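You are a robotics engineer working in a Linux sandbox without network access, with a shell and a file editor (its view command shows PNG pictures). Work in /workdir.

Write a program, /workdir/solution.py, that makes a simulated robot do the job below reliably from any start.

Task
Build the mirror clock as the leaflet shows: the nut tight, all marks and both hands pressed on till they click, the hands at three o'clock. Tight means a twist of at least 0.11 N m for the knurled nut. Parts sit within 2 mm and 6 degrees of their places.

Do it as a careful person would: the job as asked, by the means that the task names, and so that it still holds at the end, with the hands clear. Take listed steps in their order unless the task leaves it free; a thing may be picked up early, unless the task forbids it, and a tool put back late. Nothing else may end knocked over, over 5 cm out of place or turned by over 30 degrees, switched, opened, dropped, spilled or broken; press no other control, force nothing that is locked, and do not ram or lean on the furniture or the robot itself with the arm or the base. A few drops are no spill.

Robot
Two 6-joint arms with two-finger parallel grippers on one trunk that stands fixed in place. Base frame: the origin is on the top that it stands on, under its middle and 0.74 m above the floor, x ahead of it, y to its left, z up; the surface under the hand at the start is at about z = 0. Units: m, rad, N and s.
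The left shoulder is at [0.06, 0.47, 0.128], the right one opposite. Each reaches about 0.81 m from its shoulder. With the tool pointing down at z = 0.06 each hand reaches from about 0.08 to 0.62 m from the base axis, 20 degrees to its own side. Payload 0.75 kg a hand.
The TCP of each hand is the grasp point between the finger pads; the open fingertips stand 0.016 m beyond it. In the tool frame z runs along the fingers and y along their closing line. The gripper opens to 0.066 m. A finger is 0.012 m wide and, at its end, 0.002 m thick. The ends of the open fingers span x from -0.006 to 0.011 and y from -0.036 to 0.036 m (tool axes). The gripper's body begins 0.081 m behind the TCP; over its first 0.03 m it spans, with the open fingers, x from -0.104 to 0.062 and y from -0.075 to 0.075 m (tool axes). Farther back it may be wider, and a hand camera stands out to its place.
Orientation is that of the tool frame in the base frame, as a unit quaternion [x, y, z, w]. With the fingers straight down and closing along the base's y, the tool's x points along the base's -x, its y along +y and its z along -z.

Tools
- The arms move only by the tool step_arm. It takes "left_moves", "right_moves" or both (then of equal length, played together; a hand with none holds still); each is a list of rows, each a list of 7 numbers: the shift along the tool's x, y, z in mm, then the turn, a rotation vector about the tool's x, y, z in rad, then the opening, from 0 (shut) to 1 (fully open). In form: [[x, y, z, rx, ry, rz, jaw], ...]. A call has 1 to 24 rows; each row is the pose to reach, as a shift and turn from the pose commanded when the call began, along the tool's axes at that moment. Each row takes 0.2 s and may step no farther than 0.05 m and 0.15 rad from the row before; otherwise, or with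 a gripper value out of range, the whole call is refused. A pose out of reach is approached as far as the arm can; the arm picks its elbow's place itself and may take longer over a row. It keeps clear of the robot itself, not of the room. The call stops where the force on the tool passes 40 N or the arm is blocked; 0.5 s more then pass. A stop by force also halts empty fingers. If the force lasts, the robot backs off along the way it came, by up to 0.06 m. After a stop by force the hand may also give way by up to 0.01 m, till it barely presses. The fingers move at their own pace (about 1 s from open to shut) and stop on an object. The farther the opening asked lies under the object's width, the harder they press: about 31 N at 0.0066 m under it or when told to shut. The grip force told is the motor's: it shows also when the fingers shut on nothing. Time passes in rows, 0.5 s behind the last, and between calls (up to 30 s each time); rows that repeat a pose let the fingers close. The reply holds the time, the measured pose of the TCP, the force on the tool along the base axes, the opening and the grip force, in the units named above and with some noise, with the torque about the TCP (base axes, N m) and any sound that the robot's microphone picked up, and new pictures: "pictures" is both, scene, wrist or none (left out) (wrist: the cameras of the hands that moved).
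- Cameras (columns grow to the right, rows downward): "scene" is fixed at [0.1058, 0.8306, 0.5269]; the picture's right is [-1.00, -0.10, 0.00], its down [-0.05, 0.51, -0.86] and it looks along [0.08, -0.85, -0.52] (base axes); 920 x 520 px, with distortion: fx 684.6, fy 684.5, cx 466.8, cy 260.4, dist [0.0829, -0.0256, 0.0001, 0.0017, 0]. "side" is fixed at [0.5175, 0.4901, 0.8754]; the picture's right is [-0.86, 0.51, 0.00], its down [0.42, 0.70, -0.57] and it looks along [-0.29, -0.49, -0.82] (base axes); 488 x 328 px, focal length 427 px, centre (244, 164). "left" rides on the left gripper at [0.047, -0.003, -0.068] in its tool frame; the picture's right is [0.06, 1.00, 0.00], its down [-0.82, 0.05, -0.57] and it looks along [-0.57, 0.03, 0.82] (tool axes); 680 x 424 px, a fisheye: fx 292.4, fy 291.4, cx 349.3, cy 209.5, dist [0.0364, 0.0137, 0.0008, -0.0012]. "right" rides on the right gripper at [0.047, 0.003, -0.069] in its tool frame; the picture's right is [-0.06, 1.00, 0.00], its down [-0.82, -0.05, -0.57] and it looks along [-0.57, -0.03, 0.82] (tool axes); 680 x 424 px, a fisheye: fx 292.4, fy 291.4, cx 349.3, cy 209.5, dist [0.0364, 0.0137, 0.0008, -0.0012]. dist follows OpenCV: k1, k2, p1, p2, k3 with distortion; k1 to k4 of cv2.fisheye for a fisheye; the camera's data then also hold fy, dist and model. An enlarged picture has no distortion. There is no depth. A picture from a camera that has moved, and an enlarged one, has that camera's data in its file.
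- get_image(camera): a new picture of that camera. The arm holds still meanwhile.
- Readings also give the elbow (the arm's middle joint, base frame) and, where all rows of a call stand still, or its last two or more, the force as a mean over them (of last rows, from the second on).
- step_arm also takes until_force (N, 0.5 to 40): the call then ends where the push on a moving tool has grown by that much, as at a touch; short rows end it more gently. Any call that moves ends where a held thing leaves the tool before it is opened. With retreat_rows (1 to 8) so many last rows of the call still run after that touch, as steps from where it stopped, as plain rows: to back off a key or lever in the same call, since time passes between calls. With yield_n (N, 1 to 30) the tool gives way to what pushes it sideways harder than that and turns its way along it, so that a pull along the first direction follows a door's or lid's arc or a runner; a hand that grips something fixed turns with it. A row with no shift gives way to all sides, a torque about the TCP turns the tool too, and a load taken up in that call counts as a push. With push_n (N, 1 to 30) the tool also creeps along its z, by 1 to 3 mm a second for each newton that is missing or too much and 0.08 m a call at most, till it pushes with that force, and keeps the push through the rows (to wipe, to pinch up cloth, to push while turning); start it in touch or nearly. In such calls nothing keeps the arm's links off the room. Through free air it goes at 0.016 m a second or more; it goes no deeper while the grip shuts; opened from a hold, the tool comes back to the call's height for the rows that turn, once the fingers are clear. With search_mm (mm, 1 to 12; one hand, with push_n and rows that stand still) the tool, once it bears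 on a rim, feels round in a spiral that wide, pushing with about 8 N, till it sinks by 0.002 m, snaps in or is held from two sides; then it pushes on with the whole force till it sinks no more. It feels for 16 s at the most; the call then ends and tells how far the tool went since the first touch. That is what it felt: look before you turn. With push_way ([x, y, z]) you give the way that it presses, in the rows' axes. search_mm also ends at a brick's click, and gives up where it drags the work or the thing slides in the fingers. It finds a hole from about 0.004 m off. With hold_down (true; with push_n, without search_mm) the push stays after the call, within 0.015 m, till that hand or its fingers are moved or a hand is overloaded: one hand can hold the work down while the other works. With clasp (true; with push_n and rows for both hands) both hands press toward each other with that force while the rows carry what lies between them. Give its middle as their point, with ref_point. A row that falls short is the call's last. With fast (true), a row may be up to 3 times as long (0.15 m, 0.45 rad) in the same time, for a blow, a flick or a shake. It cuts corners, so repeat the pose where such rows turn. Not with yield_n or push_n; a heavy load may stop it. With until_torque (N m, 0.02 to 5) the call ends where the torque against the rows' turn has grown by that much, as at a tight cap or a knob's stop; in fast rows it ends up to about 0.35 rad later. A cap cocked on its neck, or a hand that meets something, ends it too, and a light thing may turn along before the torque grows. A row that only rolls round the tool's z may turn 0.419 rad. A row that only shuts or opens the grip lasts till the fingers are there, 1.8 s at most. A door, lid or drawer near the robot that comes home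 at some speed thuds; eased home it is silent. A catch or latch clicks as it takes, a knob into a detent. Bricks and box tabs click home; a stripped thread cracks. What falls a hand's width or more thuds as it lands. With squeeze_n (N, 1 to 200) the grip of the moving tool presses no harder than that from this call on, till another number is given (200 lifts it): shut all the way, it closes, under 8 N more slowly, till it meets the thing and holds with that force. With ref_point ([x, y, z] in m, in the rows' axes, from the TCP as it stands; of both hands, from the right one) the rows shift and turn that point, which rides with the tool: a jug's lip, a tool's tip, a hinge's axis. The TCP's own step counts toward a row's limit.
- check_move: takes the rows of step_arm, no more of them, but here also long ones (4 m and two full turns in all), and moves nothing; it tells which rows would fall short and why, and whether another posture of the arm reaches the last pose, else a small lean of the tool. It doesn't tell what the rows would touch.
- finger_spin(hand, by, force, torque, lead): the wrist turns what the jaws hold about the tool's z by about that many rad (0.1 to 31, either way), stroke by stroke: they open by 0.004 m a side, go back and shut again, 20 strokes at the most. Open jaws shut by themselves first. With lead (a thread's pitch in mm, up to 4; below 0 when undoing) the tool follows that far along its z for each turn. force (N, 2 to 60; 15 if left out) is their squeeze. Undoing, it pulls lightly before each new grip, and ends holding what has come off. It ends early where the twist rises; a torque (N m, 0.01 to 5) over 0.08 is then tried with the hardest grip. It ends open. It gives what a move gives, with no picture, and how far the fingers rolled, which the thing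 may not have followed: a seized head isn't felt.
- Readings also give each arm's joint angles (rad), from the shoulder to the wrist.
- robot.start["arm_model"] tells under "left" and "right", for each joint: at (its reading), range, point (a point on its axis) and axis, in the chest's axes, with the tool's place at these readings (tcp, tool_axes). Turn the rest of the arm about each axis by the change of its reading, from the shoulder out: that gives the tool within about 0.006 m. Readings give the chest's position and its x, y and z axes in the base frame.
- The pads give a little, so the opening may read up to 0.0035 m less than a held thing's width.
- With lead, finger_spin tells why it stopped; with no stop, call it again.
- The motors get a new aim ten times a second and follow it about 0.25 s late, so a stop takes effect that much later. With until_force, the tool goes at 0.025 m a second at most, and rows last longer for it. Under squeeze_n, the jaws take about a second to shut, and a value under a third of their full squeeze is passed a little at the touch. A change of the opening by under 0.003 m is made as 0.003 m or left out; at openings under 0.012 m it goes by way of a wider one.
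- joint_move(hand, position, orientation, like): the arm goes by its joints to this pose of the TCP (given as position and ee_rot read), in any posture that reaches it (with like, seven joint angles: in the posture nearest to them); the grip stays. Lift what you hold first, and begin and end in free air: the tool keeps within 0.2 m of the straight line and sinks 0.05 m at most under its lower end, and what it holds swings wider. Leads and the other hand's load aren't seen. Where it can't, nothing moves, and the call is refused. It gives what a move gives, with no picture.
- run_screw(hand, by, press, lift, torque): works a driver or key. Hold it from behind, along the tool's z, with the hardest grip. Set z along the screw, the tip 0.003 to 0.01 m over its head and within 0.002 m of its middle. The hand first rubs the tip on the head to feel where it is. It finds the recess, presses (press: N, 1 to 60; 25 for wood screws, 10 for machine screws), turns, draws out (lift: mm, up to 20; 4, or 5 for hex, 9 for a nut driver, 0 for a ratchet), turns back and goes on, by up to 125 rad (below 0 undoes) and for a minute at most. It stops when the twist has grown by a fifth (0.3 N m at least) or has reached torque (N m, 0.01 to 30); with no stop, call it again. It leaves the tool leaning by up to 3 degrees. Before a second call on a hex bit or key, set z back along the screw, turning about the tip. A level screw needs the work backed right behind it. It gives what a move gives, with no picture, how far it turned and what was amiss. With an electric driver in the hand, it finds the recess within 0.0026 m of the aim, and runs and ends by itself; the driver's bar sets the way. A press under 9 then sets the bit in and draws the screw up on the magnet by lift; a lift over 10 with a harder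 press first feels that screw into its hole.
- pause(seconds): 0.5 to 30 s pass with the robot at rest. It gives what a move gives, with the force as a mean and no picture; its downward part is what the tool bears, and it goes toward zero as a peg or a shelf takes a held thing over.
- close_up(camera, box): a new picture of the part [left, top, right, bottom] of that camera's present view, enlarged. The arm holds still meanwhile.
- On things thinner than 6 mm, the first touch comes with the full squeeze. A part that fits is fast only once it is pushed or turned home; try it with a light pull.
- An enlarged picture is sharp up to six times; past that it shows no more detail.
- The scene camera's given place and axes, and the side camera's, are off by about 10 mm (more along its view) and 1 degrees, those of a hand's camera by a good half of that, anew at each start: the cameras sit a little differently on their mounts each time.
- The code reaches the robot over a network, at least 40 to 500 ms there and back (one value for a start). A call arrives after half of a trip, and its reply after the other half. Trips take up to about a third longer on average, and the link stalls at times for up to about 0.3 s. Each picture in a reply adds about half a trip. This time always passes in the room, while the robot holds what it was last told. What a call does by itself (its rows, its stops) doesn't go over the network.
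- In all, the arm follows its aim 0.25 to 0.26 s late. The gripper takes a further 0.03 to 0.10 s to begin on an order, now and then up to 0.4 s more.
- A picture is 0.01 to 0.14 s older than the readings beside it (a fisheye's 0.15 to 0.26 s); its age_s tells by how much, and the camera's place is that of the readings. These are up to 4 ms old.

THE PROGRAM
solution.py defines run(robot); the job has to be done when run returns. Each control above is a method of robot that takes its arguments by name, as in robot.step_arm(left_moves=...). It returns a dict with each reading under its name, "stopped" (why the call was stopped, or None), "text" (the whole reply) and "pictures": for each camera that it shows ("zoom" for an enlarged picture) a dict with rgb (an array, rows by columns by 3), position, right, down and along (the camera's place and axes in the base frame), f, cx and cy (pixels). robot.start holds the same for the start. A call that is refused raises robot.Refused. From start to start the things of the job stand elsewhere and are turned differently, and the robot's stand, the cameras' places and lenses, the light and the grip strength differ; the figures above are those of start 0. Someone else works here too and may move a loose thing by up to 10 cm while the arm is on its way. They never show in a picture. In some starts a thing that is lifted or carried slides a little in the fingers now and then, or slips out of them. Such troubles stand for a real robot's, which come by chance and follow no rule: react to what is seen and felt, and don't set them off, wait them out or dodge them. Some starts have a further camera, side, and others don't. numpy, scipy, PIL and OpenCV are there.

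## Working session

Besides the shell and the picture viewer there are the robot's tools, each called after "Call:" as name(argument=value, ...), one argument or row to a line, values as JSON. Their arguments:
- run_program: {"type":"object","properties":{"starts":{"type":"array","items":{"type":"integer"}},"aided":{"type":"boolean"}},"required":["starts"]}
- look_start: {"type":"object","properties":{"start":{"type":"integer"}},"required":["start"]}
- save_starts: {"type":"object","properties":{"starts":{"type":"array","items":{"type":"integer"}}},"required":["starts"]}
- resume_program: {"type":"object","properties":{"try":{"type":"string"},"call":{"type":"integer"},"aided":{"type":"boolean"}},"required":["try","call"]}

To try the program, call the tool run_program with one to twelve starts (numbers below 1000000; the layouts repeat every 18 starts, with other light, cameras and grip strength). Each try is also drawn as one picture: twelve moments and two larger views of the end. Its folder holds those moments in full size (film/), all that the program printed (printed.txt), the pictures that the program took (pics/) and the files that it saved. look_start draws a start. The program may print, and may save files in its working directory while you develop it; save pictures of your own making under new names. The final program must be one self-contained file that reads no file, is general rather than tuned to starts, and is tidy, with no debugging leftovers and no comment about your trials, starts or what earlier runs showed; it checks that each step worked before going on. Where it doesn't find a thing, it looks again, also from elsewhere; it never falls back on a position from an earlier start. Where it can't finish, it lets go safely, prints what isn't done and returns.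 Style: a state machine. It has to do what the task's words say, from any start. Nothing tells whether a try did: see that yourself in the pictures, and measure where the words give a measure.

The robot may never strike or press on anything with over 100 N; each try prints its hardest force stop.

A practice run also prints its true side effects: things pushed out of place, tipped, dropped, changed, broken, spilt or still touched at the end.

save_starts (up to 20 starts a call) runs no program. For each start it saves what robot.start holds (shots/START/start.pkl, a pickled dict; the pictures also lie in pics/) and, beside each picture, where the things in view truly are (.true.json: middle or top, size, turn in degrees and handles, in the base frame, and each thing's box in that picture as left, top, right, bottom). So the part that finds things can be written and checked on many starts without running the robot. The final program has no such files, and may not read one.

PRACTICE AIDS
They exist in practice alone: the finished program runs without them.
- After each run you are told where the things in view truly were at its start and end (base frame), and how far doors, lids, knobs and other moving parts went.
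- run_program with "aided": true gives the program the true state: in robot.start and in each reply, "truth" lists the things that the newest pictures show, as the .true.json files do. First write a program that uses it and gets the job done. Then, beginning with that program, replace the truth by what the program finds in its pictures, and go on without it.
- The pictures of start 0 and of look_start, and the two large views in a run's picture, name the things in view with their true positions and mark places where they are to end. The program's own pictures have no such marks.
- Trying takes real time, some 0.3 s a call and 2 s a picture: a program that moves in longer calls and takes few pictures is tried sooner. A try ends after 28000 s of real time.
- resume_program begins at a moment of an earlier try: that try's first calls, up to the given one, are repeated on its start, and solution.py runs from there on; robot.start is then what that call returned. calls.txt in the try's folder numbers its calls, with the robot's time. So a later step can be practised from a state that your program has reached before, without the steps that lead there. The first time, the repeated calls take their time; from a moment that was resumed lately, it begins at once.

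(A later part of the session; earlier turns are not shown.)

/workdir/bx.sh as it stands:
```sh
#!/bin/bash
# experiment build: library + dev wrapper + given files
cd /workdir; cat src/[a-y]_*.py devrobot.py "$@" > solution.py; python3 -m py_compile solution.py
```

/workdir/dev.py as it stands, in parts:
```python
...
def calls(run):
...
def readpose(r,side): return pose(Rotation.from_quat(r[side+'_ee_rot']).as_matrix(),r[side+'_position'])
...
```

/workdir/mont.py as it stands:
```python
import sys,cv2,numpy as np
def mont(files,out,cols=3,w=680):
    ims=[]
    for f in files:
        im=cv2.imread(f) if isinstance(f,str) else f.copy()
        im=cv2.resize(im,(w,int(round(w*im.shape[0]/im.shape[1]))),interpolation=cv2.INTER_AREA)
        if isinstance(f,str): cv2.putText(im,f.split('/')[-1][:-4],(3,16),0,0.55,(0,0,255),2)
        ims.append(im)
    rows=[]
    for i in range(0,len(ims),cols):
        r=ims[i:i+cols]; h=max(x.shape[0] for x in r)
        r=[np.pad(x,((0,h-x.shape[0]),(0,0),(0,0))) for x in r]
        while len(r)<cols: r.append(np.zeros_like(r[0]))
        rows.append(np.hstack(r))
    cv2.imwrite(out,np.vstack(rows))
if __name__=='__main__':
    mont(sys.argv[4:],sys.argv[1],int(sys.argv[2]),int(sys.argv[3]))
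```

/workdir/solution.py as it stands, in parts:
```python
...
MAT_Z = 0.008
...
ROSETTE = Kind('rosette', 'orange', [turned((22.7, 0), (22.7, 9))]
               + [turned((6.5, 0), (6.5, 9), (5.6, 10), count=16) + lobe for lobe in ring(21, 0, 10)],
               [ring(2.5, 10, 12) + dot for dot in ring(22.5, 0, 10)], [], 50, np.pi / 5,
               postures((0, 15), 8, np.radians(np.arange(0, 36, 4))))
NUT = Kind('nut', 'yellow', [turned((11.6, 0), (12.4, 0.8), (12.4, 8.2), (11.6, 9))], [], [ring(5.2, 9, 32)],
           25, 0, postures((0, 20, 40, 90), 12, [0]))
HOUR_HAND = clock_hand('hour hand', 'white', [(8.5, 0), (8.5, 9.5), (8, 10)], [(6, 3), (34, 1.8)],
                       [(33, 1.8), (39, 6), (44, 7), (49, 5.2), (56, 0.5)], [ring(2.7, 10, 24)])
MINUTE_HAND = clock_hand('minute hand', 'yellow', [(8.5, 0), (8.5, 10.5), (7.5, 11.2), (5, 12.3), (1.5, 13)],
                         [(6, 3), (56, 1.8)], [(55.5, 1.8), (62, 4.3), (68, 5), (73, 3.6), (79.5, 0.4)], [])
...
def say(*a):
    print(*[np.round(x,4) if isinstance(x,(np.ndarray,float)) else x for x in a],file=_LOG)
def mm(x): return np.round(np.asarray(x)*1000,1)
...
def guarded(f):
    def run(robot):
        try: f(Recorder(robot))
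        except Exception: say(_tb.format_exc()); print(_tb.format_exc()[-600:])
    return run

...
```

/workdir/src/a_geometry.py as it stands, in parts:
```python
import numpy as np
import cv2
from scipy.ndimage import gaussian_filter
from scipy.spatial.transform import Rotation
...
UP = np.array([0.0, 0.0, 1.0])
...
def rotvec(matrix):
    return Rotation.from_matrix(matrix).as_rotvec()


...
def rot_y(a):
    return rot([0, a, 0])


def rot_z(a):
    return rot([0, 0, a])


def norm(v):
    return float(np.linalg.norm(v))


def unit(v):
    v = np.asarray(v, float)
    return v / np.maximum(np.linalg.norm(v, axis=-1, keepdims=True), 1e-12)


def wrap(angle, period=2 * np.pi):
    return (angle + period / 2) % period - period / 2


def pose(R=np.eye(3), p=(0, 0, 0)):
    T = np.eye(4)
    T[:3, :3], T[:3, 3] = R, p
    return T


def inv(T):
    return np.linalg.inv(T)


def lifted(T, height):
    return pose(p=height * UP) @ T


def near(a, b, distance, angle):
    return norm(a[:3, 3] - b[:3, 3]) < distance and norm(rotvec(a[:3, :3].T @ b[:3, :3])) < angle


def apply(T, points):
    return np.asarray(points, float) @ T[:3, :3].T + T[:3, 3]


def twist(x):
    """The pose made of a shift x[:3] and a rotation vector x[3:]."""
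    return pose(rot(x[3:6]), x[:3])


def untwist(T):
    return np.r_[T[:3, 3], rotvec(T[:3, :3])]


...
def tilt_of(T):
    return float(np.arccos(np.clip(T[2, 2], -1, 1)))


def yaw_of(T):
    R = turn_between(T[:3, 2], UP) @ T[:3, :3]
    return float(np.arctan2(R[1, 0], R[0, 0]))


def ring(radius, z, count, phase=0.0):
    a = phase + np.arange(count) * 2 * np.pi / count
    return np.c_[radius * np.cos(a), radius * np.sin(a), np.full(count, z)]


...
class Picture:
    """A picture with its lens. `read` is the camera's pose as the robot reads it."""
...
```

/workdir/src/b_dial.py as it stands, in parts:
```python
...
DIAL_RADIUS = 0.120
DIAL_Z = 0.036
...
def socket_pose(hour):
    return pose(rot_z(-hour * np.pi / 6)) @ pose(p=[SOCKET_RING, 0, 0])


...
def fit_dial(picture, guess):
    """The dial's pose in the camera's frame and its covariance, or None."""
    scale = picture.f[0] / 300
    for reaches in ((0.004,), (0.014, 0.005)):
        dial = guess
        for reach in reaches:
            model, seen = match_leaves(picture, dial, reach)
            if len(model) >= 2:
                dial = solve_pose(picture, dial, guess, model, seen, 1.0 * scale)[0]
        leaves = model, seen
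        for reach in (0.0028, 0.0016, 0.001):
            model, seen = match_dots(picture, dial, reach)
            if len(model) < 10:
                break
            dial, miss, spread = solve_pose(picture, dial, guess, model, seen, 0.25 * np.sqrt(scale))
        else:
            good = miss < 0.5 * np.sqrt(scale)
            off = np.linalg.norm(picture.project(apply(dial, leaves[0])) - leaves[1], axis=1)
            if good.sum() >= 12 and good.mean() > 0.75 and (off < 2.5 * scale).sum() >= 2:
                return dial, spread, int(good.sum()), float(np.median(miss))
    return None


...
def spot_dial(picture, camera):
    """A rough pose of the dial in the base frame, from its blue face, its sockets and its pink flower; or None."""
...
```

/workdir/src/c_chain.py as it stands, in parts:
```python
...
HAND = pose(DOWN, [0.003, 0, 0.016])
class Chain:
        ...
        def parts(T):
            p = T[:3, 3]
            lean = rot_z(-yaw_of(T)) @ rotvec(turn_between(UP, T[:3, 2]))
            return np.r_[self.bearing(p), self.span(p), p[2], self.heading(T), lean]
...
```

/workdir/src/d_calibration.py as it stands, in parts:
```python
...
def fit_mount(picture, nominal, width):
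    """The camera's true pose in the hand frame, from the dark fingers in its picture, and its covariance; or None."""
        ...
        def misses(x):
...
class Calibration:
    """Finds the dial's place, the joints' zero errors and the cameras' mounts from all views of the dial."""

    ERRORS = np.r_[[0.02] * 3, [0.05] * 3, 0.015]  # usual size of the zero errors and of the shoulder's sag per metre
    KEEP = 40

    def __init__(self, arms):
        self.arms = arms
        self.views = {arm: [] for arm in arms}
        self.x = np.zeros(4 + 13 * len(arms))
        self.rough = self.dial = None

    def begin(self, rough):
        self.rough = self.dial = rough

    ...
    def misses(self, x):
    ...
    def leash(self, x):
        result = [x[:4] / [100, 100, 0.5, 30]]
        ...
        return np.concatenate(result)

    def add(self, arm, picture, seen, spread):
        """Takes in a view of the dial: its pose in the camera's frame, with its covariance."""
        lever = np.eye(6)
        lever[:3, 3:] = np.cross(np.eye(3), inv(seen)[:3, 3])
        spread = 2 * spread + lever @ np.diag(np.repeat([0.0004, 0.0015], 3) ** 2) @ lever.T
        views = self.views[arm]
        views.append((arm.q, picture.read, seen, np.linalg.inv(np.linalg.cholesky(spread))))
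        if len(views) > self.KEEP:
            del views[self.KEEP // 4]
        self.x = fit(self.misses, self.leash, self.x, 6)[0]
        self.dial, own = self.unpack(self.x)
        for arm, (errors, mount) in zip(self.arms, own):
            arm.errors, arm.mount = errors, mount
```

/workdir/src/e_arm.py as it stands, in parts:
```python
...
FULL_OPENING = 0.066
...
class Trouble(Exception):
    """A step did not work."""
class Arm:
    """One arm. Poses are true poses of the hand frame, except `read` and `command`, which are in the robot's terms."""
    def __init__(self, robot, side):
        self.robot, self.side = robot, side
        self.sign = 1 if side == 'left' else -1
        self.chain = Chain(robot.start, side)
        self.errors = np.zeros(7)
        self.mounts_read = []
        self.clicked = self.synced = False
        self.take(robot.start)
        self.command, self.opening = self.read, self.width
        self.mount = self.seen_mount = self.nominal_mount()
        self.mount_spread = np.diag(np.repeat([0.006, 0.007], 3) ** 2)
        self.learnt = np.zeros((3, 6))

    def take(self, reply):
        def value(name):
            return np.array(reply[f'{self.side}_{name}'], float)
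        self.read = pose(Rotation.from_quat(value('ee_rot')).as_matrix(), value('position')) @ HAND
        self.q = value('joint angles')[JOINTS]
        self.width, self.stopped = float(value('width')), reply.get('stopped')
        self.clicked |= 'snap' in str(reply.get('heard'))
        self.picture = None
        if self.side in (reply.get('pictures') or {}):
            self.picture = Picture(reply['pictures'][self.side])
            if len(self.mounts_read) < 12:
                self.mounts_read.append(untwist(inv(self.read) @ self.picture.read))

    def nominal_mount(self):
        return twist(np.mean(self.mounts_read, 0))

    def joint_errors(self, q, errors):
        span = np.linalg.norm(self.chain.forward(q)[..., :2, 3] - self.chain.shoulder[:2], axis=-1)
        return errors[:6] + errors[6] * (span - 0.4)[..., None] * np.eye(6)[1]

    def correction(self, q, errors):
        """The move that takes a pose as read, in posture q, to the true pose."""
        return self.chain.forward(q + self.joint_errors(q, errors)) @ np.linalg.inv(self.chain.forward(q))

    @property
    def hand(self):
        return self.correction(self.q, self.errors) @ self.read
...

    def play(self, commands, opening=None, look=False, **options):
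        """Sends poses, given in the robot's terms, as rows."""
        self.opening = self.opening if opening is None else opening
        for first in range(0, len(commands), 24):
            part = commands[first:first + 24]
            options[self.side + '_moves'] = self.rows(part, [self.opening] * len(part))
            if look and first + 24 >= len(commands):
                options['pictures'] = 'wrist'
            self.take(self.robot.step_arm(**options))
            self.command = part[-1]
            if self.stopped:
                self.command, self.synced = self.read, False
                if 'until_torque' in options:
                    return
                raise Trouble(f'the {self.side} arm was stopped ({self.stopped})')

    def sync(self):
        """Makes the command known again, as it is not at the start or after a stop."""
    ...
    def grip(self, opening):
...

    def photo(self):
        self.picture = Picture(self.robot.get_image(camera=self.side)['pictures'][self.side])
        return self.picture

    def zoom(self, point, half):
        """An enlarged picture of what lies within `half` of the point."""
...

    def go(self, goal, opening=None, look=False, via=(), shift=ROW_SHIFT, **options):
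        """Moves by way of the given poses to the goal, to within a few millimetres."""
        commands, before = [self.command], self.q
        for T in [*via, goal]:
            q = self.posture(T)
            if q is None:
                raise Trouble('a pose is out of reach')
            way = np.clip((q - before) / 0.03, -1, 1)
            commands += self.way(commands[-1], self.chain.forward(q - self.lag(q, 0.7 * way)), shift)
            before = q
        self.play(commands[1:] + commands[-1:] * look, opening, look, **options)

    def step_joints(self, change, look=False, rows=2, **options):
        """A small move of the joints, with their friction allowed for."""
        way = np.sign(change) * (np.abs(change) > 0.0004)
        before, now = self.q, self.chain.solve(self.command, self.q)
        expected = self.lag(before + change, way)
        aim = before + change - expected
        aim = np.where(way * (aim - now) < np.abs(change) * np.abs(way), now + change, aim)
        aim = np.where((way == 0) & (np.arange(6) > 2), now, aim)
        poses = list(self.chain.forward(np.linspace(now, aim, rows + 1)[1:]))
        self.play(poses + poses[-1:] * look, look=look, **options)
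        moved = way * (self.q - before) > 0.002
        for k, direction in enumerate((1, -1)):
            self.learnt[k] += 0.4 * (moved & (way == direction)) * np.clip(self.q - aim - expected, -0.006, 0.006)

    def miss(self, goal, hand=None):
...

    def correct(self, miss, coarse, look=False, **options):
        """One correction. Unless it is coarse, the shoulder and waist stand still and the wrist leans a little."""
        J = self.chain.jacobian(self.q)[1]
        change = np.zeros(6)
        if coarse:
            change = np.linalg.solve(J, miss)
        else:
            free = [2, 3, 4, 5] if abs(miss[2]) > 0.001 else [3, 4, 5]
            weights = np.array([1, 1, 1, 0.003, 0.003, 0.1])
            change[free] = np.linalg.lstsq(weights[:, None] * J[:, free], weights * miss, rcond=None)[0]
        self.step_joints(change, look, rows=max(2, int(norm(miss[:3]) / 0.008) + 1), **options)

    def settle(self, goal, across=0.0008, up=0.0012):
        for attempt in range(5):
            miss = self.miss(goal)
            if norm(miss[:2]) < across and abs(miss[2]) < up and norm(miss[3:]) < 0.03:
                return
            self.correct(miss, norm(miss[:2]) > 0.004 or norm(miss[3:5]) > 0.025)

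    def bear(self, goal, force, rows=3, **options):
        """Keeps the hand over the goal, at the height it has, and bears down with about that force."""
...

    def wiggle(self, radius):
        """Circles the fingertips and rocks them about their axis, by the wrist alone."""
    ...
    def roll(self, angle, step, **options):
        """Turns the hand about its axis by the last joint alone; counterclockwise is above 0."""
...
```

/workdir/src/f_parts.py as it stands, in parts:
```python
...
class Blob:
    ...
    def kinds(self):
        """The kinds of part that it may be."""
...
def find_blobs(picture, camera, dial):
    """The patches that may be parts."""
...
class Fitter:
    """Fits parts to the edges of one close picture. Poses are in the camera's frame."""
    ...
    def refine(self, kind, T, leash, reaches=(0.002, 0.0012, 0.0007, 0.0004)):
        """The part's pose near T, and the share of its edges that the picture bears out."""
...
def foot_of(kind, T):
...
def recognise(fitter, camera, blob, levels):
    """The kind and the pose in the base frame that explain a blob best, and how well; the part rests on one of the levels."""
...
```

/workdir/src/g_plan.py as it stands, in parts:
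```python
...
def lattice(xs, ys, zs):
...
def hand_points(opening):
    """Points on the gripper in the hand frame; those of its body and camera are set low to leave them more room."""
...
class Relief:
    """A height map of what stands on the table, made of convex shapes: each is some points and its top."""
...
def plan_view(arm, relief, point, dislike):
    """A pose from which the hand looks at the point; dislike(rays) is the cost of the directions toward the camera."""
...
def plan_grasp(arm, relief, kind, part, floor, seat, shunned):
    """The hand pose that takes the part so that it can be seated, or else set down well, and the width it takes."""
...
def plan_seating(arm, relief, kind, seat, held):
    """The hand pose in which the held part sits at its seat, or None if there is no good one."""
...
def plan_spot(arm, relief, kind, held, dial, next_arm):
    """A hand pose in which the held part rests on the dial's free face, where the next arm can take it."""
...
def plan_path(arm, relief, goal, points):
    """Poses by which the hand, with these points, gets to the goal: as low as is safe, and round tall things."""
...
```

```bash
cd /workdir && cat > src/h_job.py <<'E'


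# ---------------------------------------------------------------- the job

SPINDLE_TOP = 0.038
TIGHT = 0.15  # N m, with a margin over the 0.11 asked


class Seat:
    """Where a part belongs, in the dial frame. It comes free `entry` above that, and is let go within `engaged` of it."""

    def __init__(self, kind, place, entry, engaged, hour=None):
        self.kind, self.place, self.entry, self.engaged = kind, place, entry, engaged
        self.name = kind.name + (f' at {hour}' if hour else '')
        self.clicks = kind.is_mark or kind.is_hand


def leaflet():
    """The seats in the leaflet's order."""
    seats = [Seat(kind, socket_pose(hour) @ pose(rot_z(np.pi / 4), -0.005 * UP), 0.005, 0.0025, hour)
             for kind, hours in ((RED, (12, 3, 6, 9)), (YELLOW, (1, 5, 7, 11)), (GREEN, (2, 4, 8, 10))) for hour in hours]
    return seats + [Seat(kind, pose(rot_z(yaw), z * UP), SPINDLE_TOP - z, engaged) for kind, yaw, z, engaged in (
        (ROSETTE, 0, 0, 0.002), (NUT, 0, 0.010, 0.006), (HOUR_HAND, -np.pi / 2, 0.021, 0.003), (MINUTE_HAND, 0, 0.0315, 0.003))]


def solids(kind, T):
    return [(points, points[:, 2].max()) for points in (apply(T, solid) for solid in kind.solids)]


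class Thing:
    """A loose part: at first only a blob that may be of several kinds, and with a pose once it is recognised."""

    def __init__(self, blob):
        self.colour, self.shunned, self.doubts = blob.colour, [], 0
        self.glimpse(blob)

    def glimpse(self, blob):
        self.kinds, self.place, self.outline, self.distance = blob.kinds(), blob.place, blob.outline, blob.distance
        self.pose = None

    def know(self, kind, T):
        self.kinds, self.place, self.pose = [kind], apply(T, kind.centre), T

    def shapes(self):
        return [(self.outline, self.place[2] + 0.01)] if self.pose is None else solids(self.kinds[0], self.pose)


class Job:
    """The state machine. Each state is a method that does one step and returns the next state."""

    def __init__(self, robot):
        self.robot = robot
        self.arms = [Arm(robot, side) for side in ('left', 'right')]
        self.arm = self.arms[0]
        self.todo, self.done, self.things = leaflet(), [], []
        self.dial = self.leaflet_at = None
        self.seat = self.thing = self.held = self.goal = None
        self.tries = Counter()  # of each state, since the last part was seated

    def run(self):
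        state = self.calibrate
        while state:
            self.tries[state.__name__] += 1
            try:
                state = state()
            except (Trouble, self.robot.Refused) as trouble:
                print(f'{self.seat.name if self.seat else "start"}, {state.__name__}: {trouble}')
                state = None if state == self.give_up else self.recover
            if state not in (None, self.give_up) and self.tries[state.__name__] >= 12:
                state = self.give_up
        print('Not done: ' + ', '.join(seat.name for seat in self.todo) if self.todo else 'The clock is built.')

    # ------------------------------------------------------------ getting about

    def relief(self, without=None):
        shapes = [(ring(0.055, 0, 16), 0.09), (np.r_[ring(0.027, 0, 12), ring(0.027, 0, 12) - [0.1, 0, 0]], TALL)]
        for arm in self.arms:
            shapes += [(ring(radius, 0, 24) + arm.chain.shoulder, top) for radius, top in ((0.1, 0.01), (0.072, 0.07), (0.055, TALL))]
        if self.dial is not None:
            shapes += [(lattice([0.2 + 0.44 * z, 0.5], [-0.23, 0.23], [0]) + self.leaflet_at, z + 0.04) for z in np.arange(0, 0.3, 0.04)]
            shapes += [(ring(radius, 0, 48) + self.dial[:3, 3], self.dial[2, 3] + top)
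                       for radius, top in ((DIAL_RADIUS, 0), (0.004, SPINDLE_TOP))]
        for seat in self.done:
            shapes += solids(seat.kind, self.dial @ seat.place)
        for thing in self.things:
            shapes += thing.shapes() if thing is not without else []
        return Relief(shapes)

    def points(self, opening):
        """Points on the gripper and on what it holds, in the hand frame."""
        if self.held is None:
            return hand_points(max(opening, self.arm.width))
        return np.r_[hand_points(self.arm.width), apply(self.held, self.seat.kind.cloud)]

    def travel(self, goal, opening=None):
        arm = self.arm
        arm.sync()
        arm.go(goal, opening, via=plan_path(arm, self.relief(), goal, self.points(opening or 0)))
        if not near(arm.hand, goal, 0.015, 0.12):
            raise Trouble(f'the {arm.side} arm did not get there')

    def post(self, bearing, span, z, heading=0.0, lean=0.0):
        """A hand pose given from the working arm's shoulder."""
        turn = pose(rot_z(bearing), self.arm.chain.shoulder * [1, 1, 0])
        return turn @ pose(rot_z(heading) @ rot_y(lean), [span, 0, z])

    def park(self):
        place = self.post(0.0, 0.25, 0.17)
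        if not near(self.arm.hand, place, 0.03, 0.3):
            self.travel(place)

    def use(self, arm):
        if arm is not self.arm:
            self.park()
            self.arm = arm

    def nearest_arm(self, point):
        return min(self.arms, key=lambda arm: arm.chain.span(point))

    def lift_clear(self):
        """Lifts the hand straight up till it, and what it holds, is clear of all below."""
        arm = self.arm
        rise = self.relief().rise(apply(arm.hand, self.points(0)), Relief.TIGHT)[0]
        arm.go(lifted(arm.hand, float(np.clip(rise + 0.012, 0.02, 0.07))), shift=0.012)

    def holding(self):
        return self.held is not None and abs(self.arm.width - self.grip_width + 0.0012) < 0.003

    def let_go(self):
        arm = self.arm
        if arm.synced or self.holding():
            arm.bear(arm.hand, 0)
        self.held = None
        arm.grip(arm.width + SPARE)

    # ------------------------------------------------------------ seeing

    def dial_in(self, picture):
        """The dial's pose in the camera's frame and its covariance, or None."""
        to_camera = inv(self.arm.camera(picture))
        seen = None if self.dial is None else fit_dial(picture, to_camera @ self.dial)
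        if seen is None:
            rough = spot_dial(picture, inv(to_camera))
            seen = None if rough is None else fit_dial(picture, to_camera @ rough)
        return seen

    def see_dial(self):
        picture = self.arm.photo()
        seen = self.dial_in(picture)
        if seen is not None:
            self.dial = self.arm.camera(picture) @ seen[0]
        return seen is not None

    def blobs(self, picture):
        """The blobs in a picture that may be loose parts."""
        camera = self.arm.camera(picture)
        taken = [(seat.kind.colour, apply(self.dial @ seat.place, seat.kind.centre)) for seat in self.done]
        taken += [('yellow', apply(self.dial, z * UP)) for z in (0.01, 0.025)]

        def loose(blob):
            ray = unit(blob.place - camera[:3, 3])
            return (blob.whole and blob.distance < 0.48 and -0.1 < blob.place[0] < self.leaflet_at[0] + 0.21
                    and not (blob.colour == 'white' and 0.09 < blob.off_axis < 0.13 and blob.width > 0.0 and blob.area < 300e-6)
                    and all(colour != blob.colour or norm(np.cross(point - blob.place, ray)) > 0.014 for colour, point in taken))
        return [blob for blob in find_blobs(picture, camera, self.dial) if loose(blob)]

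    def glance(self):
        """Takes a picture and notes the parts in it."""
        blobs = self.blobs(self.arm.photo())
        for blob in blobs:
            known = [thing for thing in self.things if thing.colour == blob.colour and norm(thing.place - blob.place) < 0.022]
            if not known:
                self.things.append(Thing(blob))
            elif known[0].pose is None and known[0].kinds and blob.distance < known[0].distance:
                known[0].glimpse(blob)
        return blobs

    def measure(self, kind, guesses, leash):
        """The part's pose near one of the guesses, from an enlarged picture, and how well the picture bears it out."""
        arm = self.arm
        picture = arm.zoom(apply(guesses[0], kind.centre), kind.radius + 0.011)
        camera, fitter = arm.camera(picture), Fitter(picture, arm.mount, arm.width)
        best = guesses[0], 0.0
        for guess in guesses:
            def held_by(T):
                T = camera @ T
                return leash(apply(T, kind.middle) - apply(guess, kind.middle), rotvec(T[:3, :3] @ guess[:3, :3].T))
            T, score = fitter.refine(kind, inv(camera) @ guess, held_by, (0.004, 0.002, 0.0012, 0.0007, 0.0004))
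            if score > best[1]:
                best = camera @ T, score
            if score > 0.75:
                break
        return best

    def inspect(self):
        """Measures where the dial is and how the part sits in the fingers."""
        arm, kind = self.arm, self.seat.kind
        if not self.holding():
            raise Trouble('the part is no longer in the hand')
        if not self.see_dial():
            raise Trouble('the dial is not in sight')
        hand = arm.camera(arm.picture) @ inv(arm.mount)
        give = np.array([0.01, 0.0005, 0.003, 0.02, 0.05, 0.3 if kind.is_hand else 0.05])
        slips = [pose(rot_y(turn), -drop * UP) for drop, turn in ((0, 0), (0.004, 0), (0, 0.3), (0, -0.3))]
        part, score = self.measure(kind, [hand @ slip @ self.held for slip in slips],
                                   lambda shift, turn: np.r_[shift @ hand[:3, :3], turn @ hand[:3, :3]] / give)
        if score < 0.45:
            raise Trouble('the part is not seen well in the hand')
        self.held = inv(hand) @ part

    def measure_seated(self, heights):
        """The part's pose relative to its seat, where it sits about one of these heights above that; or None."""
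        if not self.see_dial():
            raise Trouble('the dial is not in sight')
        kind, seat = self.seat.kind, self.dial @ self.seat.place
        give = np.array([0.0003, 0.0003, 0.01, 0.01, 0.01, 1])
        guesses = [seat @ pose(rot_z(turn), height * UP) for turn in ((0, 0.2, -0.2) if kind is ROSETTE or kind.is_hand else [0])
                   for height in heights]
        part, score = self.measure(kind, guesses, lambda shift, turn: np.r_[shift, turn] / give)
        return inv(seat) @ part if score > 0.5 else None

    # ------------------------------------------------------------ states: finding things

    def calibrate(self):
        """Finds the dial, and from several views of it the true shape of each arm."""
        calibration = Calibration(self.arms)

        def take_in(picture):
            seen = self.dial_in(picture)
            if seen is not None:
                if calibration.dial is None:
                    rough = self.arm.camera(picture) @ seen[0]
                    calibration.begin(pose(rot_z(yaw_of(rough)), [*rough[:2, 3], DIAL_Z]))
                calibration.add(self.arm, picture, *seen[:2])
                self.dial = calibration.dial
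                self.leaflet_at = self.dial[:3, 3] * [1, 1, 0]
        for self.arm in self.arms:
            self.arm.find_mount()
            take_in(self.arm.picture)
        self.arm = self.arms[0]
        for arm in self.arms[::-1]:
            self.use(arm)
            for bearing in (-1.1, -0.8, -1.4):
                if self.dial is None:
                    self.travel(self.post(bearing * arm.sign, 0.42, 0.22, lean=0.2))
                    take_in(arm.photo())
            if self.dial is None:
                continue
            for back, aside, z, heading, lean in ((0.06, 0, 0.14, 0, 0), (0.05, 0.04, 0.12, -1.1, 0), (0.14, 0, 0.12, 0, -0.35),
                                                  (0.05, -0.04, 0.12, 1.1, 0)):
                span = min(arm.chain.span(self.dial[:3, 3]) - back, 0.51)
                self.travel(self.post(arm.chain.bearing(self.dial[:3, 3]) + aside / span, span, z, heading, lean))
                take_in(arm.photo())
        if min(len(views) for views in calibration.views.values()) < 3 or not calibration.agrees():
            raise Trouble('the views of the dial are too few or do not agree')
        self.calibrated = True
        return self.survey

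    def survey(self):
        """Both arms look over their sides of the table, each time from other places."""
        turn = (0, 0.3, -0.3)[(self.tries['survey'] - 1) % 3]
        self.things = []
        for arm in sorted(self.arms, key=lambda arm: arm is not self.arm):
            self.use(arm)
            for bearing, span, lean in ((-0.85, 0.40, 0.3), (-1.25, 0.25, 0.45), (-0.3, 0.23, 0.45)):
                self.travel(self.post((bearing + turn) * arm.sign, span, 0.2, 2 * turn, lean), 0.004)
                self.glance()
        return self.choose

    def choose(self):
        """Takes up the leaflet's next step: a part for it and a seat."""
        if not self.todo:
            return self.finish
        kind = self.todo[0].kind
        things = [thing for thing in self.things if kind in thing.kinds]
        if not things:
            return self.survey if self.tries['survey'] < 4 else self.give_up
        self.thing = min(things, key=lambda thing: thing.doubts + self.arm.chain.span(thing.place))
        owner = self.nearest_arm(self.thing.place)
        self.seat = min((seat for seat in self.todo if seat.kind is kind), key=lambda seat: sum(
            arm.chain.span((self.dial @ seat.place)[:3, 3]) ** 8 * (1 if arm is owner else -1) for arm in self.arms))
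        seat = (self.dial @ self.seat.place)[:3, 3]
        able = [arm for arm in self.arms if arm is owner or self.thing.place[0] > 0.13]
        self.use(min(able, key=lambda arm: max(arm.chain.span(self.thing.place), arm.chain.span(seat))))
        return self.look

    def levels(self, place):
        """The heights on which a part at that place may rest."""
        on_dial = norm((place - self.dial[:3, 3])[:2]) < DIAL_RADIUS and place[2] > 0.025
        return self.dial[2, 3] - np.array([0, 0.005]) if on_dial else np.array([0, MAT_Z])

    def look(self):
        """Looks closely at the chosen thing, from further sides while it is unclear what it is or which end is up."""
        arm, thing = self.arm, self.thing
        thing.doubts += 1
        used, best, missed = [], (None, None, 0.0), 0

        def dislike(rays):
            cost = sum(12 * np.exp((rays @ ray - 1) / 0.08) for ray in used)
            if best[2] > 0.6 and best[0].is_mark:
                cost = cost + 30 * (np.abs(rays @ best[1][:3, 2]) < 0.45)
            return cost
        while len(used) < 4 and missed < 2:
            self.travel(plan_view(arm, self.relief(), thing.place, dislike), FULL_OPENING)
            glimpses = [blob for blob in self.glance() if blob.colour == thing.colour and norm(blob.place - thing.place) < 0.03]
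            used.append(unit(arm.camera(arm.picture)[:3, 3] - thing.place))
            size = max([0.02, *(blob.length for blob in glimpses), *(2 * kind.radius for kind in thing.kinds)])
            picture = arm.zoom(thing.place, size / 2 + 0.012 + 0.015 * missed)
            blobs = [blob for blob in self.blobs(picture) if blob.colour == thing.colour and norm(blob.place - thing.place) < 0.03]
            if not blobs:
                missed += 1
                continue
            blob = min(blobs, key=lambda blob: norm(blob.place - thing.place))
            kind, part, score = recognise(Fitter(picture, arm.mount, arm.width), arm.camera(picture), blob, self.levels(blob.place))
            if kind and kind.is_mark and abs(used[-1] @ part[:3, 2]) < 0.3:
                score = min(score, 0.61)
            if score > best[2]:
                best = kind, part, score
            if score > 0.75:
                break
        if best[2] > 0.6:
            thing.know(*best[:2])
            return self.pick if best[0] is self.seat.kind else self.choose
        if missed < 2 and thing.doubts < 2:
            return self.choose
        thing.kinds = []
        if missed == 2:
            self.things.remove(thing)
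            self.look_round(thing.place)
        return self.choose

    def look_round(self, point):
        """Looks for parts near a point from above, from two sides."""
        for side in (1, -1):
            wish = unit(rot_z(self.arm.chain.bearing(point)) @ [-0.3, 0.3 * side, 1])
            self.travel(plan_view(self.arm, self.relief(), point + 0.06 * UP, lambda rays: 40 * (1 - rays @ wish)), 0.004)
            self.glance()

    # ------------------------------------------------------------ states: moving a part

    def pick(self):
        arm, thing, kind = self.arm, self.thing, self.seat.kind
        for again in (True, False):
            foot = foot_of(kind, thing.pose)
            leaning = 0.1 < tilt_of(thing.pose) < 1.2 and foot < MAT_Z / 2
            grasp, self.grip_width = plan_grasp(arm, self.relief(thing), kind, thing.pose, foot + leaning * (MAT_Z - 0.001),
                                                self.dial @ self.seat.place, thing.shunned)
            if not again or near(arm.hand, grasp @ VIEW, 0.02, 0.35):
                break
            self.travel(grasp @ VIEW, FULL_OPENING)
            arm.photo()
            part, score = self.measure(kind, [thing.pose], lambda shift, turn: np.r_[shift / 0.003, turn / [0.01, 0.01, 0.05]])
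            if score < 0.5:
                return self.look
            thing.know(kind, part)
        thing.shunned.append(grasp)
        held = inv(grasp) @ thing.pose
        above = grasp @ pose(p=[0, 0, 0.016])
        arm.go(above, min(self.grip_width + SPARE, FULL_OPENING), via=[grasp @ pose(p=[0, 0, 0.035])], shift=0.015)
        arm.settle(grasp @ pose(p=[0, 0, 0.011]), 0.0015, 0.002)
        arm.correct(arm.miss(grasp), True)
        if arm.miss(grasp)[2] < -0.0055:
            raise Trouble('the fingers do not get down round the part')
        arm.settle(grasp, 0.002, 0.0012, 2)
        if arm.miss(grasp)[2] < -0.002:
            arm.bear(arm.hand, 0)
        arm.grip(0)
        held[[0, 2], 3] += (apply(inv(arm.hand), apply(thing.pose, kind.middle)) - apply(held, kind.middle))[[0, 2]]
        self.held = held
        if not self.holding():
            raise Trouble('the fingers did not close on the part')
        self.things.remove(thing)
        self.lift_clear()
        return self.carry

    def carry(self):
        """Brings the part over its seat and measures both there, till the plan no longer changes."""
        arm = self.arm
        for rounds in range(4):
            self.goal = plan_seating(arm, self.relief(), self.seat.kind, self.dial @ self.seat.place, self.held)
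            if self.goal is None or self.held[2, 2] < 0.9:
                return self.set_down
            hover = lifted(self.goal, self.seat.entry + 0.011)
            if rounds and near(arm.hand, hover, 0.007, 0.1):
                return self.insert
            self.travel(hover)
            self.inspect()
        raise Trouble('the part does not come to rest over its seat')

    def set_down(self):
        """Sets the part on the dial's face, to take it anew in a better way or with the other arm."""
        arm, kind = self.arm, self.seat.kind
        next_arm = self.nearest_arm((self.dial @ self.seat.place)[:3, 3])
        for rounds in range(2):
            spot = plan_spot(arm, self.relief(), kind, self.held, self.dial, next_arm)
            if rounds == 0 or not near(arm.hand, lifted(spot, 0.012), 0.007, 0.1):
                self.travel(lifted(spot, 0.012))
            if rounds == 0:
                try:
                    self.inspect()
                except Trouble:
                    if not self.holding():
                        raise
        arm.settle(lifted(spot, 0.004), 0.003, 0.0015, 2)
        for _ in range(5):
            height = arm.hand[2, 3]
            arm.bear(spot, 2.5)
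            if arm.hand[2, 3] > height - 0.0005 and arm.miss(spot)[2] > -0.002:
                break
        self.thing.know(kind, arm.hand @ self.held)
        self.thing.shunned, self.thing.doubts = [], -1
        self.let_go()
        arm.go(arm.hand @ pose(p=[0, 0, 0.03]), shift=0.012)
        self.things.append(self.thing)
        return self.choose

    def height(self):
        return self.arm.hand[2, 3] - self.goal[2, 3]

    def work_down(self):
        """Lowers the held part to where it is engaged, and wiggles it where it catches. Tells whether it got there."""
        arm, catches, caught = self.arm, 0, False
        while self.height() > self.seat.engaged:
            before = self.height()
            if caught or before < self.seat.engaged + 0.005 or before > self.seat.entry - 0.001:
                arm.bear(self.goal, 3)
            else:
                arm.correct(arm.miss(lifted(self.goal, before - 0.005)), True)
            caught = self.height() > max(before - 0.0008, self.seat.engaged)
            if caught:
                catches += 1
                if catches > 5:
                    return False
                arm.bear(self.goal, 1)
                arm.wiggle(0.0006 + 0.0003 * catches)
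        return True

    def push(self, forces):
        """Bears down harder and harder till it clicks."""
        for force in forces:
            if not self.arm.clicked:
                self.arm.bear(self.goal, force)

    def insert(self):
        arm, seat = self.arm, self.seat
        arm.clicked = False
        arm.settle(lifted(self.goal, seat.entry + 0.004), 0.001, 0.0015)
        arm.correct(arm.miss(lifted(self.goal, seat.entry - 0.001)), False)
        if not self.work_down() and self.height() > seat.entry - 0.002:
            raise Trouble('the part does not go in')
        self.push((6, 9, 12) if seat.clicks else (3,))
        self.let_go()
        arm.go(lifted(self.goal, self.height() + seat.kind.height + 0.002), shift=0.008)
        return self.screw if seat.kind is NUT else self.press if seat.clicks and not arm.clicked else self.check

    def press(self):
        """Presses on the part's top with the fingertips."""
        arm, kind = self.arm, self.seat.kind
        turn = self.goal[:3, :3]
        corner = turn @ [-0.005 * np.clip(turn[2, 0] / 0.05, -1, 1), 0, 0]
        top = apply(self.dial @ self.seat.place, (kind.height - 0.001 * (kind is MINUTE_HAND)) * UP)
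        self.goal = pose(turn, top - corner)
        arm.go(lifted(self.goal, 0.01), shift=0.01)
        arm.grip(0.011 if kind.is_mark else 0.007)
        arm.settle(lifted(self.goal, 0.006), 0.0012, 0.002)
        arm.correct(arm.miss(lifted(self.goal, 0.001)), False)
        self.push((4, 9, 14, 18, 22, 25, 28))
        arm.bear(self.goal, 0)
        arm.go(lifted(self.goal, 0.012), shift=0.008)
        return self.check

    def screw(self):
        """Runs the nut down stroke by stroke, and tightens it with a last slow one."""
        self.use(self.nearest_arm(self.dial[:3, 3]))
        arm, height, snug = self.arm, self.seat.engaged, False

        def grasp(offset):
            place = apply(self.dial @ self.seat.place, (NUT.tips + 0.0005) * UP)
            return pose(rot_z(arm.chain.bearing(place) + 2.6), place) @ pose(p=[-offset, 0, 0])
        for _ in range(18):
            hover = lifted(grasp(0.002), height + 0.013)
            if norm(arm.miss(hover)[:3]) < 0.015:
                arm.roll(2.6 - arm.chain.heading(arm.hand), 0.4)
            self.travel(hover, NUT.width + SPARE)
            nut = self.measure_seated([height, 0.009, 0.001])
            if nut is None:
                return self.check
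            snug = nut[2, 3] < 0.0012 and (snug or height - nut[2, 3] < 0.0001)
            height = nut[2, 3]
            self.goal = grasp(0.0005 if snug else 0.002)
            arm.settle(lifted(self.goal, height + 0.005), 0.0015, 0.002)
            arm.settle(lifted(self.goal, height), 0.0012, 0.001)
            arm.grip(0)
            self.held, self.grip_width = inv(self.goal) @ self.dial @ self.seat.place, NUT.width
            self.work_down()
            arm.bear(self.goal, 4)
            if snug:
                arm.roll(-0.6, 0.027, until_torque=TIGHT)
            else:
                arm.roll(-5.2, 0.22, until_torque=0.07)
            resisted = bool(arm.stopped) and self.holding()
            self.let_go()
            arm.go(lifted(arm.hand, 0.012), shift=0.008)
            arm.sync()
            if snug and resisted:
                self.tightened = True
                return self.check
            snug = resisted
        raise Trouble('the nut does not get tight')

    def check(self):
        """Makes sure that the part is seated: a mark by its click, the others also by sight."""
        arm, seat = self.arm, self.seat
        if not (seat.kind.is_mark and arm.clicked):
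            place = (self.dial @ seat.place)[:3, 3]
            self.travel(plan_view(arm, self.relief(), place + 0.008 * UP, lambda rays: 0), FULL_OPENING)
            part = self.measure_seated([0, seat.entry / 2, seat.entry])
            if part is None:
                raise Trouble('the part is not seen on its seat')
            off = min(abs(wrap(yaw_of(part @ turn))) for turn in seat.kind.turns)
            self.last_check = part, off
            if seat.clicks and not arm.clicked and self.tries['press'] < 3:
                return self.press
        self.todo.remove(seat)
        self.done.append(seat)
        self.tries.clear()
        self.seat = None
        return self.choose

    # ------------------------------------------------------------ states: trouble and the end

    def recover(self):
        """Gets the hand clear, and finds out how things stand."""
        arm = self.arm
        if not self.holding():
            self.held = None
            arm.grip(arm.width + SPARE)
        place = arm.hand[:3, 3].copy()
        self.lift_clear()
        arm.sync()
        if not self.calibrated:
            return self.calibrate
        if self.holding():
            return self.set_down if self.tries['carry'] % 3 == 0 else self.carry
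        place[2] = 0.014
        self.look_round(place)
        return self.choose

    def give_up(self):
        if self.holding():
            self.set_down()
        self.lift_clear()
        self.finish()

    def finish(self):
        self.park()


def run(robot):
    Job(robot).run()
E
python3 - <<'E'
s=open('/workdir/src/h_job.py').read()
s=s.replace("        self.seat = self.thing = self.held = self.goal = None\n","        self.seat = self.thing = self.held = self.grip_width = self.goal = None\n        self.calibrated = self.tightened = False\n")
open('/workdir/src/h_job.py','w').write(s)
s=open('/workdir/src/a_geometry.py').read()
s=s.replace("import numpy as np\nimport cv2\n","from collections import Counter\n\nimport cv2\nimport numpy as np\n")
open('/workdir/src/a_geometry.py','w').write(s)
s=open('/workdir/src/e_arm.py').read()
s=s.replace('''    def settle(self, goal, across=0.0008, up=0.0012):
        for attempt in range(5):
''','''    def settle(self, goal, across, up, attempts=5):
        """Corrects till the hand is that near to the goal, across and in height."""
        for _ in range(attempts):
''')
s=s.replace('''    def nominal_mount(self):
        return twist(np.mean(self.mounts_read, 0))
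''','''    def nominal_mount(self):
        return twist(np.mean(self.mounts_read, 0))

    def find_mount(self):
        """Finds how the camera truly sits on the hand, where the open fingers show well enough."""
        self.sync()
        if self.width < FULL_OPENING - 0.002:
            self.grip(FULL_OPENING)
        found = fit_mount(self.photo(), self.nominal_mount(), self.width)
        if found is not None:
            self.seen_mount, self.mount_spread = found
            self.mount = self.seen_mount
''')
s=s.replace('''        self.picture = None
        if self.side in (reply.get('pictures') or {}):
            self.picture = Picture(reply['pictures'][self.side])
            if len(self.mounts_read) < 12:
                self.mounts_read.append(untwist(inv(self.read) @ self.picture.read))
''','''        self.picture = None
''')
s=s.replace('''        self.mounts_read = []
''','')
s=s.replace('''        self.mount = self.seen_mount = self.nominal_mount()
''','''        self.nominal_mount = inv(self.read) @ Picture(robot.start['pictures'][side]).read
        self.mount = self.seen_mount = self.nominal_mount
''')
s=s.replace('''    def nominal_mount(self):
        return twist(np.mean(self.mounts_read, 0))

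''','').replace('nominal_mount()','nominal_mount')
s=s.replace("    def play(self, commands, opening=None, look=False, **options):","    def play(self, commands, opening=None, **options):")
s=s.replace('''            if look and first + 24 >= len(commands):
                options['pictures'] = 'wrist'
''','')
s=s.replace("opening=None, look=False, via=()","opening=None, via=()").replace("self.play(commands[1:] + commands[-1:] * look, opening, look, **options)","self.play(commands[1:], opening, **options)")
s=s.replace("change, look=False, rows=2","change, rows=2").replace("self.play(poses + poses[-1:] * look, look=look, **options)","self.play(poses, **options)").replace("coarse, look=False, **options","coarse, **options").replace("self.step_joints(change, look, rows","self.step_joints(change, rows")
open('/workdir/src/e_arm.py','w').write(s)
s=open('/workdir/src/d_calibration.py').read()
s=s.replace('nominal_mount()','nominal_mount')
s=s.replace('''    KEEP = 40
''','').replace('''        views = self.views[arm]
        views.append((arm.q, picture.read, seen, np.linalg.inv(np.linalg.cholesky(spread))))
        if len(views) > self.KEEP:
            del views[self.KEEP // 4]
''','''        self.views[arm].append((arm.q, picture.read, seen, np.linalg.inv(np.linalg.cholesky(spread))))
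''')
s+='''
    def agrees(self):
        """Whether all views fit one dial that stood still."""
        return np.abs(self.misses(self.x)).max() < 12
'''
open('/workdir/src/d_calibration.py','w').write(s)
E
cat start0/pics/000_left.json; python3 - <<'E'
import sys; sys.path.insert(0,'/workdir')
from dev import *
C=calls('011_start12'); M=[]
for n,kw,r in C:
    if 'left' in r.get('pictures',{}) and 'left_position' in r:
        p=Picture(dict(r['pictures']['left'],rgb=np.zeros((2,2,3),np.uint8))); M.append(untwist(inv(readpose(r,'left')@HAND)@p.read))
M=np.array(M); print(len(M),M.std(0)*1000,(M[0]-M.mean(0))*1000); print(C[0][2]['left_ee_rot'],C[0][2]['pictures']['left']['right'])
E
```

```text
{"position": [0.2662, 0.1635, 0.3458], "right": [-0.0558, 0.9983, 0.0169], "down": [0.8234, 0.0364, 0.5662], "along": [0.5647, 0.0456, -0.8241], "f": 292.4, "cx": 349.3, "cy": 209.5, "fy": 291.4, "dist": [0.0364, 0.0137, 0.0008, -0.0012], "model": "fisheye", "age_s": 0.186}10 [0.3419 0.6593 0.2519 1.3182 0.9867 1.4075] [-0.2084 -1.1636 -0.0175 -2.919   0.9864 -0.8835]
[0.003, 1.0, 0.009, -0.007] [-0.0539  0.9984  0.0169]
```

```bash
cd /workdir && python3 - <<'E'
import sys; sys.path.insert(0,'/workdir')
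from dev import *
for run in ('011_start12','011_start15'):
  C=calls(run)
  for side in ('left','right'):
    M=[]; last=None; A=[]
    for n,kw,r in C:
        if 'left_position' in r: last=r
        if side in r.get('pictures',{}):
            p=Picture(dict(r['pictures'][side],rgb=np.zeros((2,2,3),np.uint8))); (M if n=='get_image' else A).append(untwist(inv(readpose(last,side)@HAND)@p.read))
    M=np.array(M); A=np.array(A); print(side,len(M),M.std(0)*1000,'mean',M.mean(0)*1000,'\n   moves',len(A),(A.mean(0)-M.mean(0))*1000,'start',(A[0]-M.mean(0))*1000)
E
```

```text
left 5 [0.2371 0.1664 0.1471 0.8546 0.8928 1.0105] mean [ -43.2096   -2.1151   84.1505 1821.7994 1930.8723  611.52  ] 
   moves 10 [ 0.087  -0.4668 -0.0992  0.0078  0.7485 -0.2954] start [-0.1215 -1.6304 -0.1167 -2.9111  1.7349 -1.1789]
right 7 [0.5494 0.0455 0.162  0.64   0.8253 0.63  ] mean [ -44.057     2.4208   84.3944 1920.9677 1806.8465  571.1525] 
   moves 18 [0.2992 0.407  0.002  0.2434 0.0122 0.431 ] start [ 0.9341  0.0364  0.2832  2.3701 -0.8886 -1.6123]
left 5 [0.1226 0.1715 0.1746 1.0855 0.8143 0.5994] mean [ -43.0712   -2.8382   84.2165 1823.457  1931.7288  612.0479] 
   moves 10 [-0.256  -0.4066 -0.0917 -0.4394  0.2387 -0.1198] start [-0.9416 -0.9967 -0.0161 -1.6463 -0.9894  0.3922]
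right 9 [0.3406 0.4656 0.1516 1.1348 1.1309 2.5568] mean [ -44.2539    2.8185   84.4444 1920.6425 1807.9894  570.5883] 
   moves 18 [ 0.3349 -0.0698 -0.0452  0.5816 -0.5236  1.0657] start [ 0.2867 -0.7819  0.0337  2.0555 -2.2713  1.9513]
```

```bash
cd /workdir && python3 - <<'E'
s=open('/workdir/src/e_arm.py').read()
s=s.replace('''        self.nominal_mount = inv(self.read) @ Picture(robot.start['pictures'][side]).read
        self.mount = self.seen_mount = self.nominal_mount
''','''        self.mounts_read = []
        self.mount = self.seen_mount = self.nominal_mount = inv(self.read) @ Picture(robot.start['pictures'][side]).read
''')
s=s.replace('''        self.picture = Picture(self.robot.get_image(camera=self.side)['pictures'][self.side])
        return self.picture
''','''        """A picture from the hand's camera; its place is also the newest reading of the hand's."""
        picture = Picture(self.robot.get_image(camera=self.side)['pictures'][self.side])
        if self.picture is None:
            self.mounts_read.append(untwist(inv(self.read) @ picture.read))
            self.nominal_mount = twist(np.mean(self.mounts_read, 0))
        self.picture, self.read = picture, picture.read @ inv(self.nominal_mount)
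        return picture
''')
s=s.replace('''        found = fit_mount(self.photo(), self.nominal_mount, self.width)
''','''        picture = self.photo()
        found = fit_mount(picture, self.nominal_mount, self.width)
''')
open('/workdir/src/e_arm.py','w').write(s)
E
cat > devjob.py <<'E'

# ---- tracing (not part of the final program)
import functools as _ft, os as _os
def _P(T):
    if T is None: return None
    return f"{mm(T[:3,3]).tolist()} t{np.degrees(tilt_of(T)):.1f} y{np.degrees(yaw_of(T)):.1f}"
def _wrap(owner,name,after=None,before=None):
    f=getattr(owner,name) if owner else globals()[name]
    @_ft.wraps(f)
    def g(*a,**k):
        if before: say(before(*a,**k))
        try: r=f(*a,**k)
        except Exception as e:
            if before and name in _STATES: say('!!',name,repr(e)[:200])
            raise
        if after: say(after(r,*a,**k))
        return r
    if owner: setattr(owner,name,g)
    else: globals()[name]=g
_STATES='calibrate survey choose look pick carry set_down insert press screw check recover give_up finish'.split()
for _n in _STATES: _wrap(Job,_n,before=(lambda n:lambda s:f"== {n} {s.arm.side[0]} {s.seat.name if s.seat else ''} t{s.robot.t:.0f} call{s.robot.n}"+(f" at {mm(s.thing.place).tolist()}" if n=='look' else ''))(_n))
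_wrap(Job,'glance',after=lambda r,s:'glance '+' '.join(f"{b.colour[0]}{len(b.kinds())}{np.round(b.place[:2]*1000).astype(int).tolist()}" for b in r).replace(', ',',')+f' things {len(s.things)}')
_wrap(Job,'see_dial',after=lambda r,s:f'dial {r} {_P(s.dial)}')
_wrap(Job,'measure',after=lambda r,s,kind,g,l:f'measure {kind.name} s{r[1]:.2f} {_P(r[0])} guess-off {mm(untwist(inv(g[0])@r[0])).tolist()}')
_wrap(Job,'inspect',after=lambda r,s:f'held {_P(s.held)}')
_wrap(Job,'measure_seated',after=lambda r,s,h:f'seated {_P(r)}')
_wrap(Calibration,'agrees',after=lambda r,s:f'cal max {np.abs(s.misses(s.x)).max():.1f} views {[len(v) for v in s.views.values()]} dial {_P(s.dial)} '+' '.join(str(mm(a.errors).tolist()) for a in s.arms))
_wrap(None,'recognise',after=lambda r,*a:f'recognise {r[0].name if r[0] else None} s{r[2]:.2f} {_P(r[1])}')
_wrap(None,'plan_grasp',after=lambda r,arm,rel,kind,part,*a:f'grasp {_P(r[0])} head{arm.chain.heading(r[0]):.2f} w{r[1]} held {_P(inv(r[0])@part)}')
_wrap(None,'plan_seating',after=lambda r,*a:f'seating {_P(r)}')
_wrap(None,'plan_spot',after=lambda r,arm,rel,kind,held,*a:f'spot {_P(r)} part {_P(r@held)}')
_wrap(Arm,'bear',after=lambda r,s,g,f,**k:f'   bear {f} off {mm(-s.miss(g)).tolist()}')
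_wrap(Arm,'settle',after=lambda r,s,g,*a:f'   settled off {mm(-s.miss(g)).tolist()}')
_wrap(Arm,'roll',after=lambda r,s,*a,**k:f"   roll q5 {s.q[5]} torque {s.robot.last[s.side+'_torque']}")
_run0=run
def _main(robot):
    job=Job(robot)
    if ONLY: job.todo=[s for s in job.todo if ONLY(s)]
    job.run(); print(f't{robot.t:.0f} calls {robot.n} pics {robot.npic}')
run=guarded(_main)
E
echo "ONLY=None" > o_all.py; echo "ONLY=lambda s: s.kind.is_mark" > o_marks.py; echo "ONLY=lambda s: not s.kind.is_mark" > o_centre.py
./bx.sh devjob.py o_all.py && python3 -m pyflakes solution.py 2>/dev/null | head
```

```text
(no output)
```

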